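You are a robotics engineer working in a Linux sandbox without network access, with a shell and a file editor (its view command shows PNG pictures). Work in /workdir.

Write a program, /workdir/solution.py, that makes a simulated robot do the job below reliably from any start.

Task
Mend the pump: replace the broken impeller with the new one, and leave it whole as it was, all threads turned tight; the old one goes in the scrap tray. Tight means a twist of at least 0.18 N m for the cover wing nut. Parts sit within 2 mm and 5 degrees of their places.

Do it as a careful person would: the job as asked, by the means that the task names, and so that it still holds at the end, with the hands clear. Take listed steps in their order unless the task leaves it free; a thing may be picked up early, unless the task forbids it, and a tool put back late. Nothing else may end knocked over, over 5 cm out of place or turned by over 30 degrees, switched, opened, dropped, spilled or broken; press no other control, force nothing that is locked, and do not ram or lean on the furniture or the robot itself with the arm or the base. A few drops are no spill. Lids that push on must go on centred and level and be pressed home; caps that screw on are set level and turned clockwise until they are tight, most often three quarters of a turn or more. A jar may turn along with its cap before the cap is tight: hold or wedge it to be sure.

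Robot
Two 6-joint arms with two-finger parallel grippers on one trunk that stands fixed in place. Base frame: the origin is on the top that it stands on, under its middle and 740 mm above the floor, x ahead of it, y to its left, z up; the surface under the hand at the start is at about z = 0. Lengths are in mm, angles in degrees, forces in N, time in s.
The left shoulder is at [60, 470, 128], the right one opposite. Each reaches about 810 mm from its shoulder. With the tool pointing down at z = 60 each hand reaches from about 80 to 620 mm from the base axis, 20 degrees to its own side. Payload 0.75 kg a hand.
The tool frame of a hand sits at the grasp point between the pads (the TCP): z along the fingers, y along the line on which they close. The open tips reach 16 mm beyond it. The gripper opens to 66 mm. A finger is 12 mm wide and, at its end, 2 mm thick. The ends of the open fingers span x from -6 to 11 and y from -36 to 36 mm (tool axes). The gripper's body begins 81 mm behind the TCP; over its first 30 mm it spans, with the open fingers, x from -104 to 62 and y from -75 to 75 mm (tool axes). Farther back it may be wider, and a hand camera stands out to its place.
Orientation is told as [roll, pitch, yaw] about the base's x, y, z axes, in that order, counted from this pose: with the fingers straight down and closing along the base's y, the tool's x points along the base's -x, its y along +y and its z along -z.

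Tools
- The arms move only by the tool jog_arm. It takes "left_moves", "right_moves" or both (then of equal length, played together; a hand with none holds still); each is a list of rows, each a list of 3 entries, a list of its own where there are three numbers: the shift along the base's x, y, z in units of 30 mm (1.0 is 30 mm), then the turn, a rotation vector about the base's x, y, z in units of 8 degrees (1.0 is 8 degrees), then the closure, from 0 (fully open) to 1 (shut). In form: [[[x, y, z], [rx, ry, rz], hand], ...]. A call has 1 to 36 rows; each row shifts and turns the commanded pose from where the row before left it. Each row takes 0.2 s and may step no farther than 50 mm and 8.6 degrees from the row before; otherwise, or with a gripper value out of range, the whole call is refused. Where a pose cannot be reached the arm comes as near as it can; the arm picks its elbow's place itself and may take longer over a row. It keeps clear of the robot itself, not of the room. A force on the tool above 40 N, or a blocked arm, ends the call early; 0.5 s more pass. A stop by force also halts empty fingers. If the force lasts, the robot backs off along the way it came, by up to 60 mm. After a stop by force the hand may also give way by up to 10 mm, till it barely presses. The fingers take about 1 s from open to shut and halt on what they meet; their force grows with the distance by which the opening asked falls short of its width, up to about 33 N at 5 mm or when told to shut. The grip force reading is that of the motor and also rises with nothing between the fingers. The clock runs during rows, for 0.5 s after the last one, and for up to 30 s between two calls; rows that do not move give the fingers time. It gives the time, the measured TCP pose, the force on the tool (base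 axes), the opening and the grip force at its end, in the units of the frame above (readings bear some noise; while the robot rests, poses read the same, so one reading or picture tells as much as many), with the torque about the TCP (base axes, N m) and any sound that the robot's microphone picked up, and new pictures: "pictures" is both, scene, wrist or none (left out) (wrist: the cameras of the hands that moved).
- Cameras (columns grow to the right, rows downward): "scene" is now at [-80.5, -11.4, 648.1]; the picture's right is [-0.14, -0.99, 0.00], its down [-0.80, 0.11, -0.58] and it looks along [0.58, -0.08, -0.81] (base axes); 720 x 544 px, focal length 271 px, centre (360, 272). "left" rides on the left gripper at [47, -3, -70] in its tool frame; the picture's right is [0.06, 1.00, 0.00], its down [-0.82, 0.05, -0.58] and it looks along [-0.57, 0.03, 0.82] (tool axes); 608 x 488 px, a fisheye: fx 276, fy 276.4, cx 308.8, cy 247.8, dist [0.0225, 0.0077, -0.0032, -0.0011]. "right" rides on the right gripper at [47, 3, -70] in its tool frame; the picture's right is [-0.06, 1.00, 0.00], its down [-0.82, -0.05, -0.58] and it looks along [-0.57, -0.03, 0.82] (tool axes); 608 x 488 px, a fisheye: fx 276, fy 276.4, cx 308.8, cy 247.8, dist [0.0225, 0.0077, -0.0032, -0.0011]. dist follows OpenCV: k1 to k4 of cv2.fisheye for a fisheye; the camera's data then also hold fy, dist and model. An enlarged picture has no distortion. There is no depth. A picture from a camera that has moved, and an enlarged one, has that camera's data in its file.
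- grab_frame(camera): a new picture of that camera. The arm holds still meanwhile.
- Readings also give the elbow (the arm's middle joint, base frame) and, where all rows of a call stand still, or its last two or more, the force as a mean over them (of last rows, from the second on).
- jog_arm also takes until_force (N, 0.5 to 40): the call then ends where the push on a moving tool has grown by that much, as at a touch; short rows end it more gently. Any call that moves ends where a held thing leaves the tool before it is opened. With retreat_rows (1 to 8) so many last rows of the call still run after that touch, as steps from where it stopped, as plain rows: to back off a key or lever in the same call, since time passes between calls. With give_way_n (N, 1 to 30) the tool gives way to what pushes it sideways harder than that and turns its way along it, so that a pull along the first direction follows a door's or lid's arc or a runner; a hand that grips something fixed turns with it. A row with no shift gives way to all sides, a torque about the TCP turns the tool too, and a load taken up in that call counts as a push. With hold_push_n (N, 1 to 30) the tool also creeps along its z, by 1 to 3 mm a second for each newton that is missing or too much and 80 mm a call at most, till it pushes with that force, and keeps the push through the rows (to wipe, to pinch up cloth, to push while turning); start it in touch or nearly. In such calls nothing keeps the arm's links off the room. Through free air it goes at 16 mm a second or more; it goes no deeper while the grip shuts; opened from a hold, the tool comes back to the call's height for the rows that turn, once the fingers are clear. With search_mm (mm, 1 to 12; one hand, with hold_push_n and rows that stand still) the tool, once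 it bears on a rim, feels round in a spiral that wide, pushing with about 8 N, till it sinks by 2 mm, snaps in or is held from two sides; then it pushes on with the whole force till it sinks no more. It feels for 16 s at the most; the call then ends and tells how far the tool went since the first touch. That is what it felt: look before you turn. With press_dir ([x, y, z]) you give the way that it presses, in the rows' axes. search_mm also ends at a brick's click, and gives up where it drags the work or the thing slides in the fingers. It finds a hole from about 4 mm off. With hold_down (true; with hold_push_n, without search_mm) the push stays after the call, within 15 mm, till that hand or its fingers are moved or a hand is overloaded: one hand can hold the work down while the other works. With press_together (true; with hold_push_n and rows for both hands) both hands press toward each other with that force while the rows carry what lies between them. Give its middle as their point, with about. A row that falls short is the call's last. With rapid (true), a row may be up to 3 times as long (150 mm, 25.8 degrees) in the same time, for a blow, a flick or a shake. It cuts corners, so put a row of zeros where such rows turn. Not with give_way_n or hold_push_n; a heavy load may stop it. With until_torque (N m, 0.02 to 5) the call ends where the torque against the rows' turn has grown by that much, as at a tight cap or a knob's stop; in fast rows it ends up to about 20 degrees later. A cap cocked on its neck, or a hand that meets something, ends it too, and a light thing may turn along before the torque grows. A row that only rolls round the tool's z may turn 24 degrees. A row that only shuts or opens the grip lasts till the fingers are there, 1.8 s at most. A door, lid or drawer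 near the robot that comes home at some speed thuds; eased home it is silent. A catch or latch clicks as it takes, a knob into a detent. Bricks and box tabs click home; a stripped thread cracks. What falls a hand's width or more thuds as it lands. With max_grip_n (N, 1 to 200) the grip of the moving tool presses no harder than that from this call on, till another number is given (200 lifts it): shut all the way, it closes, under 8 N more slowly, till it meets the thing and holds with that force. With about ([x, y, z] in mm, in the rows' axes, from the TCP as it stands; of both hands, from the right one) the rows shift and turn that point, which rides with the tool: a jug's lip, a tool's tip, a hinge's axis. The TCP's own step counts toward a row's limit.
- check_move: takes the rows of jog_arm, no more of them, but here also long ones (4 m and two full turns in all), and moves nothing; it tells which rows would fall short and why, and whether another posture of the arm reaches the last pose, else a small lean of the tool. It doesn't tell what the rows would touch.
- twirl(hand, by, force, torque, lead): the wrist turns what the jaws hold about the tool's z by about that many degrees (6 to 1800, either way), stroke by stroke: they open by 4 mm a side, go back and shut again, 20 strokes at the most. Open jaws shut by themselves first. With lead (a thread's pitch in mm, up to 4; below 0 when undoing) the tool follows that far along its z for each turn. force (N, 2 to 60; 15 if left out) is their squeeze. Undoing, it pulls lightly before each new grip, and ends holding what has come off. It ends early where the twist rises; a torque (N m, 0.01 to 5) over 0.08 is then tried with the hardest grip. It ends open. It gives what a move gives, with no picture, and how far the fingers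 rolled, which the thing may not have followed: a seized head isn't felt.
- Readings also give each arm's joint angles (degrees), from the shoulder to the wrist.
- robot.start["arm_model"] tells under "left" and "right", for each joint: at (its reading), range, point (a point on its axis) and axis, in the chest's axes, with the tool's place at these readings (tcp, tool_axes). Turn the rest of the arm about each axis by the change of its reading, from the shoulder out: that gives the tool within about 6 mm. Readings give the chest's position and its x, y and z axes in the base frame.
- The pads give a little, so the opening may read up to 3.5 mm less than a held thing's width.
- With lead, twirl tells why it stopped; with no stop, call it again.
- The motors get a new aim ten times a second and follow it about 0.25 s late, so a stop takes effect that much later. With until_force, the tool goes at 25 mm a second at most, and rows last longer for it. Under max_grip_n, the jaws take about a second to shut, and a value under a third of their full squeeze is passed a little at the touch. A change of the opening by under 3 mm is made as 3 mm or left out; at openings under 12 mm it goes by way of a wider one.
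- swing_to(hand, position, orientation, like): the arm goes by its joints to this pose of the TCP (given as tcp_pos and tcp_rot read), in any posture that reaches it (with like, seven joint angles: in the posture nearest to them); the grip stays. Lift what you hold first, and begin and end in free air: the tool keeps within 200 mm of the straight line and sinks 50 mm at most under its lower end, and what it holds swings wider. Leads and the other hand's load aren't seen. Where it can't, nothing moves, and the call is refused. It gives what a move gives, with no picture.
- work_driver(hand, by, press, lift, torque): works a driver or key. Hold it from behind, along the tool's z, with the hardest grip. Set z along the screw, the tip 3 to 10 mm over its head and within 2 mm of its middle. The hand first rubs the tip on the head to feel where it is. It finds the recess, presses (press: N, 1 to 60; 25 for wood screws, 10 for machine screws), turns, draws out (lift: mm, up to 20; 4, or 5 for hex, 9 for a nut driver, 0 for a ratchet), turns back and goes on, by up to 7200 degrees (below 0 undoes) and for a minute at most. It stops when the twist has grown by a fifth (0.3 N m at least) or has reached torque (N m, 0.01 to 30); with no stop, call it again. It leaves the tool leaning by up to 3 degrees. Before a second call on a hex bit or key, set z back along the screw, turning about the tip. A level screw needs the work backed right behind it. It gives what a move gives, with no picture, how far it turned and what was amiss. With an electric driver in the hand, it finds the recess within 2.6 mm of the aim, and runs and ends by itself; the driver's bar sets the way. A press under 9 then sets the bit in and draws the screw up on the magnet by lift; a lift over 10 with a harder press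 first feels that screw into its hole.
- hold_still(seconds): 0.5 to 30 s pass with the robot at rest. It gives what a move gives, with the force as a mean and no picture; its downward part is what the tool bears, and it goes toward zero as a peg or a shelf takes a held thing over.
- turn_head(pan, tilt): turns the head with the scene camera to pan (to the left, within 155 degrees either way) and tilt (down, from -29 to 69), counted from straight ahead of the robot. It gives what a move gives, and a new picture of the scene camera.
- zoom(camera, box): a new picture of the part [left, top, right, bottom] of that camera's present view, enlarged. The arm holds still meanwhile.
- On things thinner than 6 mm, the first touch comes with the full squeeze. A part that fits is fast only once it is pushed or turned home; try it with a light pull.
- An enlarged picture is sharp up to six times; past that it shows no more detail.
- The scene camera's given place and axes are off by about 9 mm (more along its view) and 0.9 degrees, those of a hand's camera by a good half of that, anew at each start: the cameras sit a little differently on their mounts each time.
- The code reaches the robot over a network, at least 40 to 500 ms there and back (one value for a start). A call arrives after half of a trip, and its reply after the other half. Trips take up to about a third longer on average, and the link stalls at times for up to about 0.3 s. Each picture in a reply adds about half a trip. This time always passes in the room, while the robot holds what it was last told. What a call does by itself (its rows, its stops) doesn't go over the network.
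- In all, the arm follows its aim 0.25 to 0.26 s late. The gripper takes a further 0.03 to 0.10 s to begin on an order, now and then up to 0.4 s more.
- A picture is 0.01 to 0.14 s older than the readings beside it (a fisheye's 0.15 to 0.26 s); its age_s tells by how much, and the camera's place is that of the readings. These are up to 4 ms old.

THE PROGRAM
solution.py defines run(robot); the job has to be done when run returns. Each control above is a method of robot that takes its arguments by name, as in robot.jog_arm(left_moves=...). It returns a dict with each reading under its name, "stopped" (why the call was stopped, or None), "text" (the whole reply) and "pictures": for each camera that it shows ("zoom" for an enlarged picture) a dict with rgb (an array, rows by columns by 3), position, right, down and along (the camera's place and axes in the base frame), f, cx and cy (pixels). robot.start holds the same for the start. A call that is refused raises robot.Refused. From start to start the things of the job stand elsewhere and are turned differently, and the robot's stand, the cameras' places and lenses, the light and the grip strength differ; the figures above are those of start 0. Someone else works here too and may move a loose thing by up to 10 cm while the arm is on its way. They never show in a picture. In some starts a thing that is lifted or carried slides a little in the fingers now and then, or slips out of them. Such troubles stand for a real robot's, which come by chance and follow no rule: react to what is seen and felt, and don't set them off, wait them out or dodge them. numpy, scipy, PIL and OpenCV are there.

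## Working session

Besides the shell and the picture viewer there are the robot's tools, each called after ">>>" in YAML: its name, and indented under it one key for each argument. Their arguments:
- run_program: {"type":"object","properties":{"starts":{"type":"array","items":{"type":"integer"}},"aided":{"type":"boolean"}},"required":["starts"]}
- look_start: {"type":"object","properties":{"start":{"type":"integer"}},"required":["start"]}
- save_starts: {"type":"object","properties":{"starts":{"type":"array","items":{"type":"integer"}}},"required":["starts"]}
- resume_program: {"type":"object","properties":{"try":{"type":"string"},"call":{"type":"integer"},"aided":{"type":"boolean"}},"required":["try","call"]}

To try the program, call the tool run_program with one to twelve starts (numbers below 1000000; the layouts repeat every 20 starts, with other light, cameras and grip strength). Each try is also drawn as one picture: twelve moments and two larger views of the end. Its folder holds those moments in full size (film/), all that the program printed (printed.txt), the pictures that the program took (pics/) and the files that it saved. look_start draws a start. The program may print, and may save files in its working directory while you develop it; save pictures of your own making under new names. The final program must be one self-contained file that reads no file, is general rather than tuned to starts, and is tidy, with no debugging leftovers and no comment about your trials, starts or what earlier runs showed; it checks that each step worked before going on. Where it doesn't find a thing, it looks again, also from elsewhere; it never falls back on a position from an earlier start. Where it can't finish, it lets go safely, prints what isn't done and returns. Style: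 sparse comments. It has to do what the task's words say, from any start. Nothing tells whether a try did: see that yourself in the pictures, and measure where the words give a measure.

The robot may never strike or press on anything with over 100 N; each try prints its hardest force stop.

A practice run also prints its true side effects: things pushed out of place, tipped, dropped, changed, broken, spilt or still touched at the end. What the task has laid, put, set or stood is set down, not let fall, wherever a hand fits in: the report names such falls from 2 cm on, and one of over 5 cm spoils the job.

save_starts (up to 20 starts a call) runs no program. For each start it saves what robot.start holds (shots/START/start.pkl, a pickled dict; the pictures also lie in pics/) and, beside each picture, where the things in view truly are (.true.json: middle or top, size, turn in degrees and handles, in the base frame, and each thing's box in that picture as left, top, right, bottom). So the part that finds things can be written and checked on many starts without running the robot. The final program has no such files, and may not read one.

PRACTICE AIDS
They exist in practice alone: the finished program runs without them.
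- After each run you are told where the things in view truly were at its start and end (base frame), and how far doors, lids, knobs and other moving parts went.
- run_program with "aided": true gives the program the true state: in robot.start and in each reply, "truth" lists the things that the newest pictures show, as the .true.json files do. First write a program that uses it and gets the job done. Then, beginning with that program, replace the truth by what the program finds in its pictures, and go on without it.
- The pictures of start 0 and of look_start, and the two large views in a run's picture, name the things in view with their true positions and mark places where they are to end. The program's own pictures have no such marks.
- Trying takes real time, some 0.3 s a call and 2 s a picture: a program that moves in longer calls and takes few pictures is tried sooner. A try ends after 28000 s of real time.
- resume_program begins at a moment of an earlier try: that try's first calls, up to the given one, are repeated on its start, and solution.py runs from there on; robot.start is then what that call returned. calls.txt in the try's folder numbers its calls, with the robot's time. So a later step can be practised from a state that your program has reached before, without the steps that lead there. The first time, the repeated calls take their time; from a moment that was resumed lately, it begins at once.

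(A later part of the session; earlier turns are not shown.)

View /workdir/tmp/b.jpg

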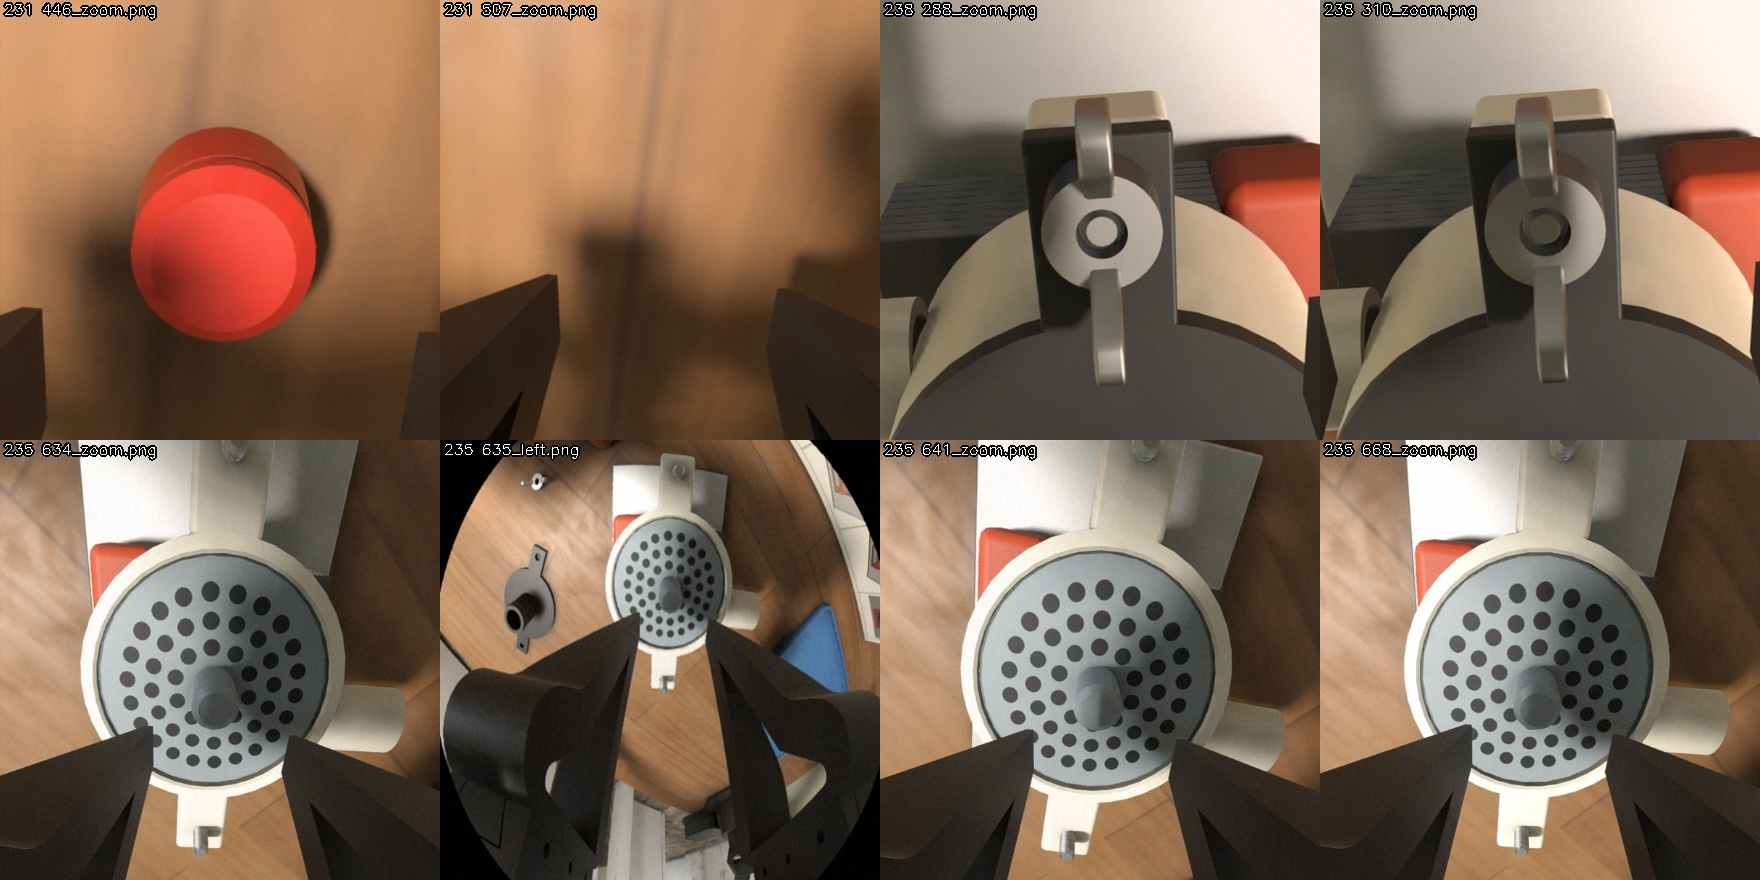

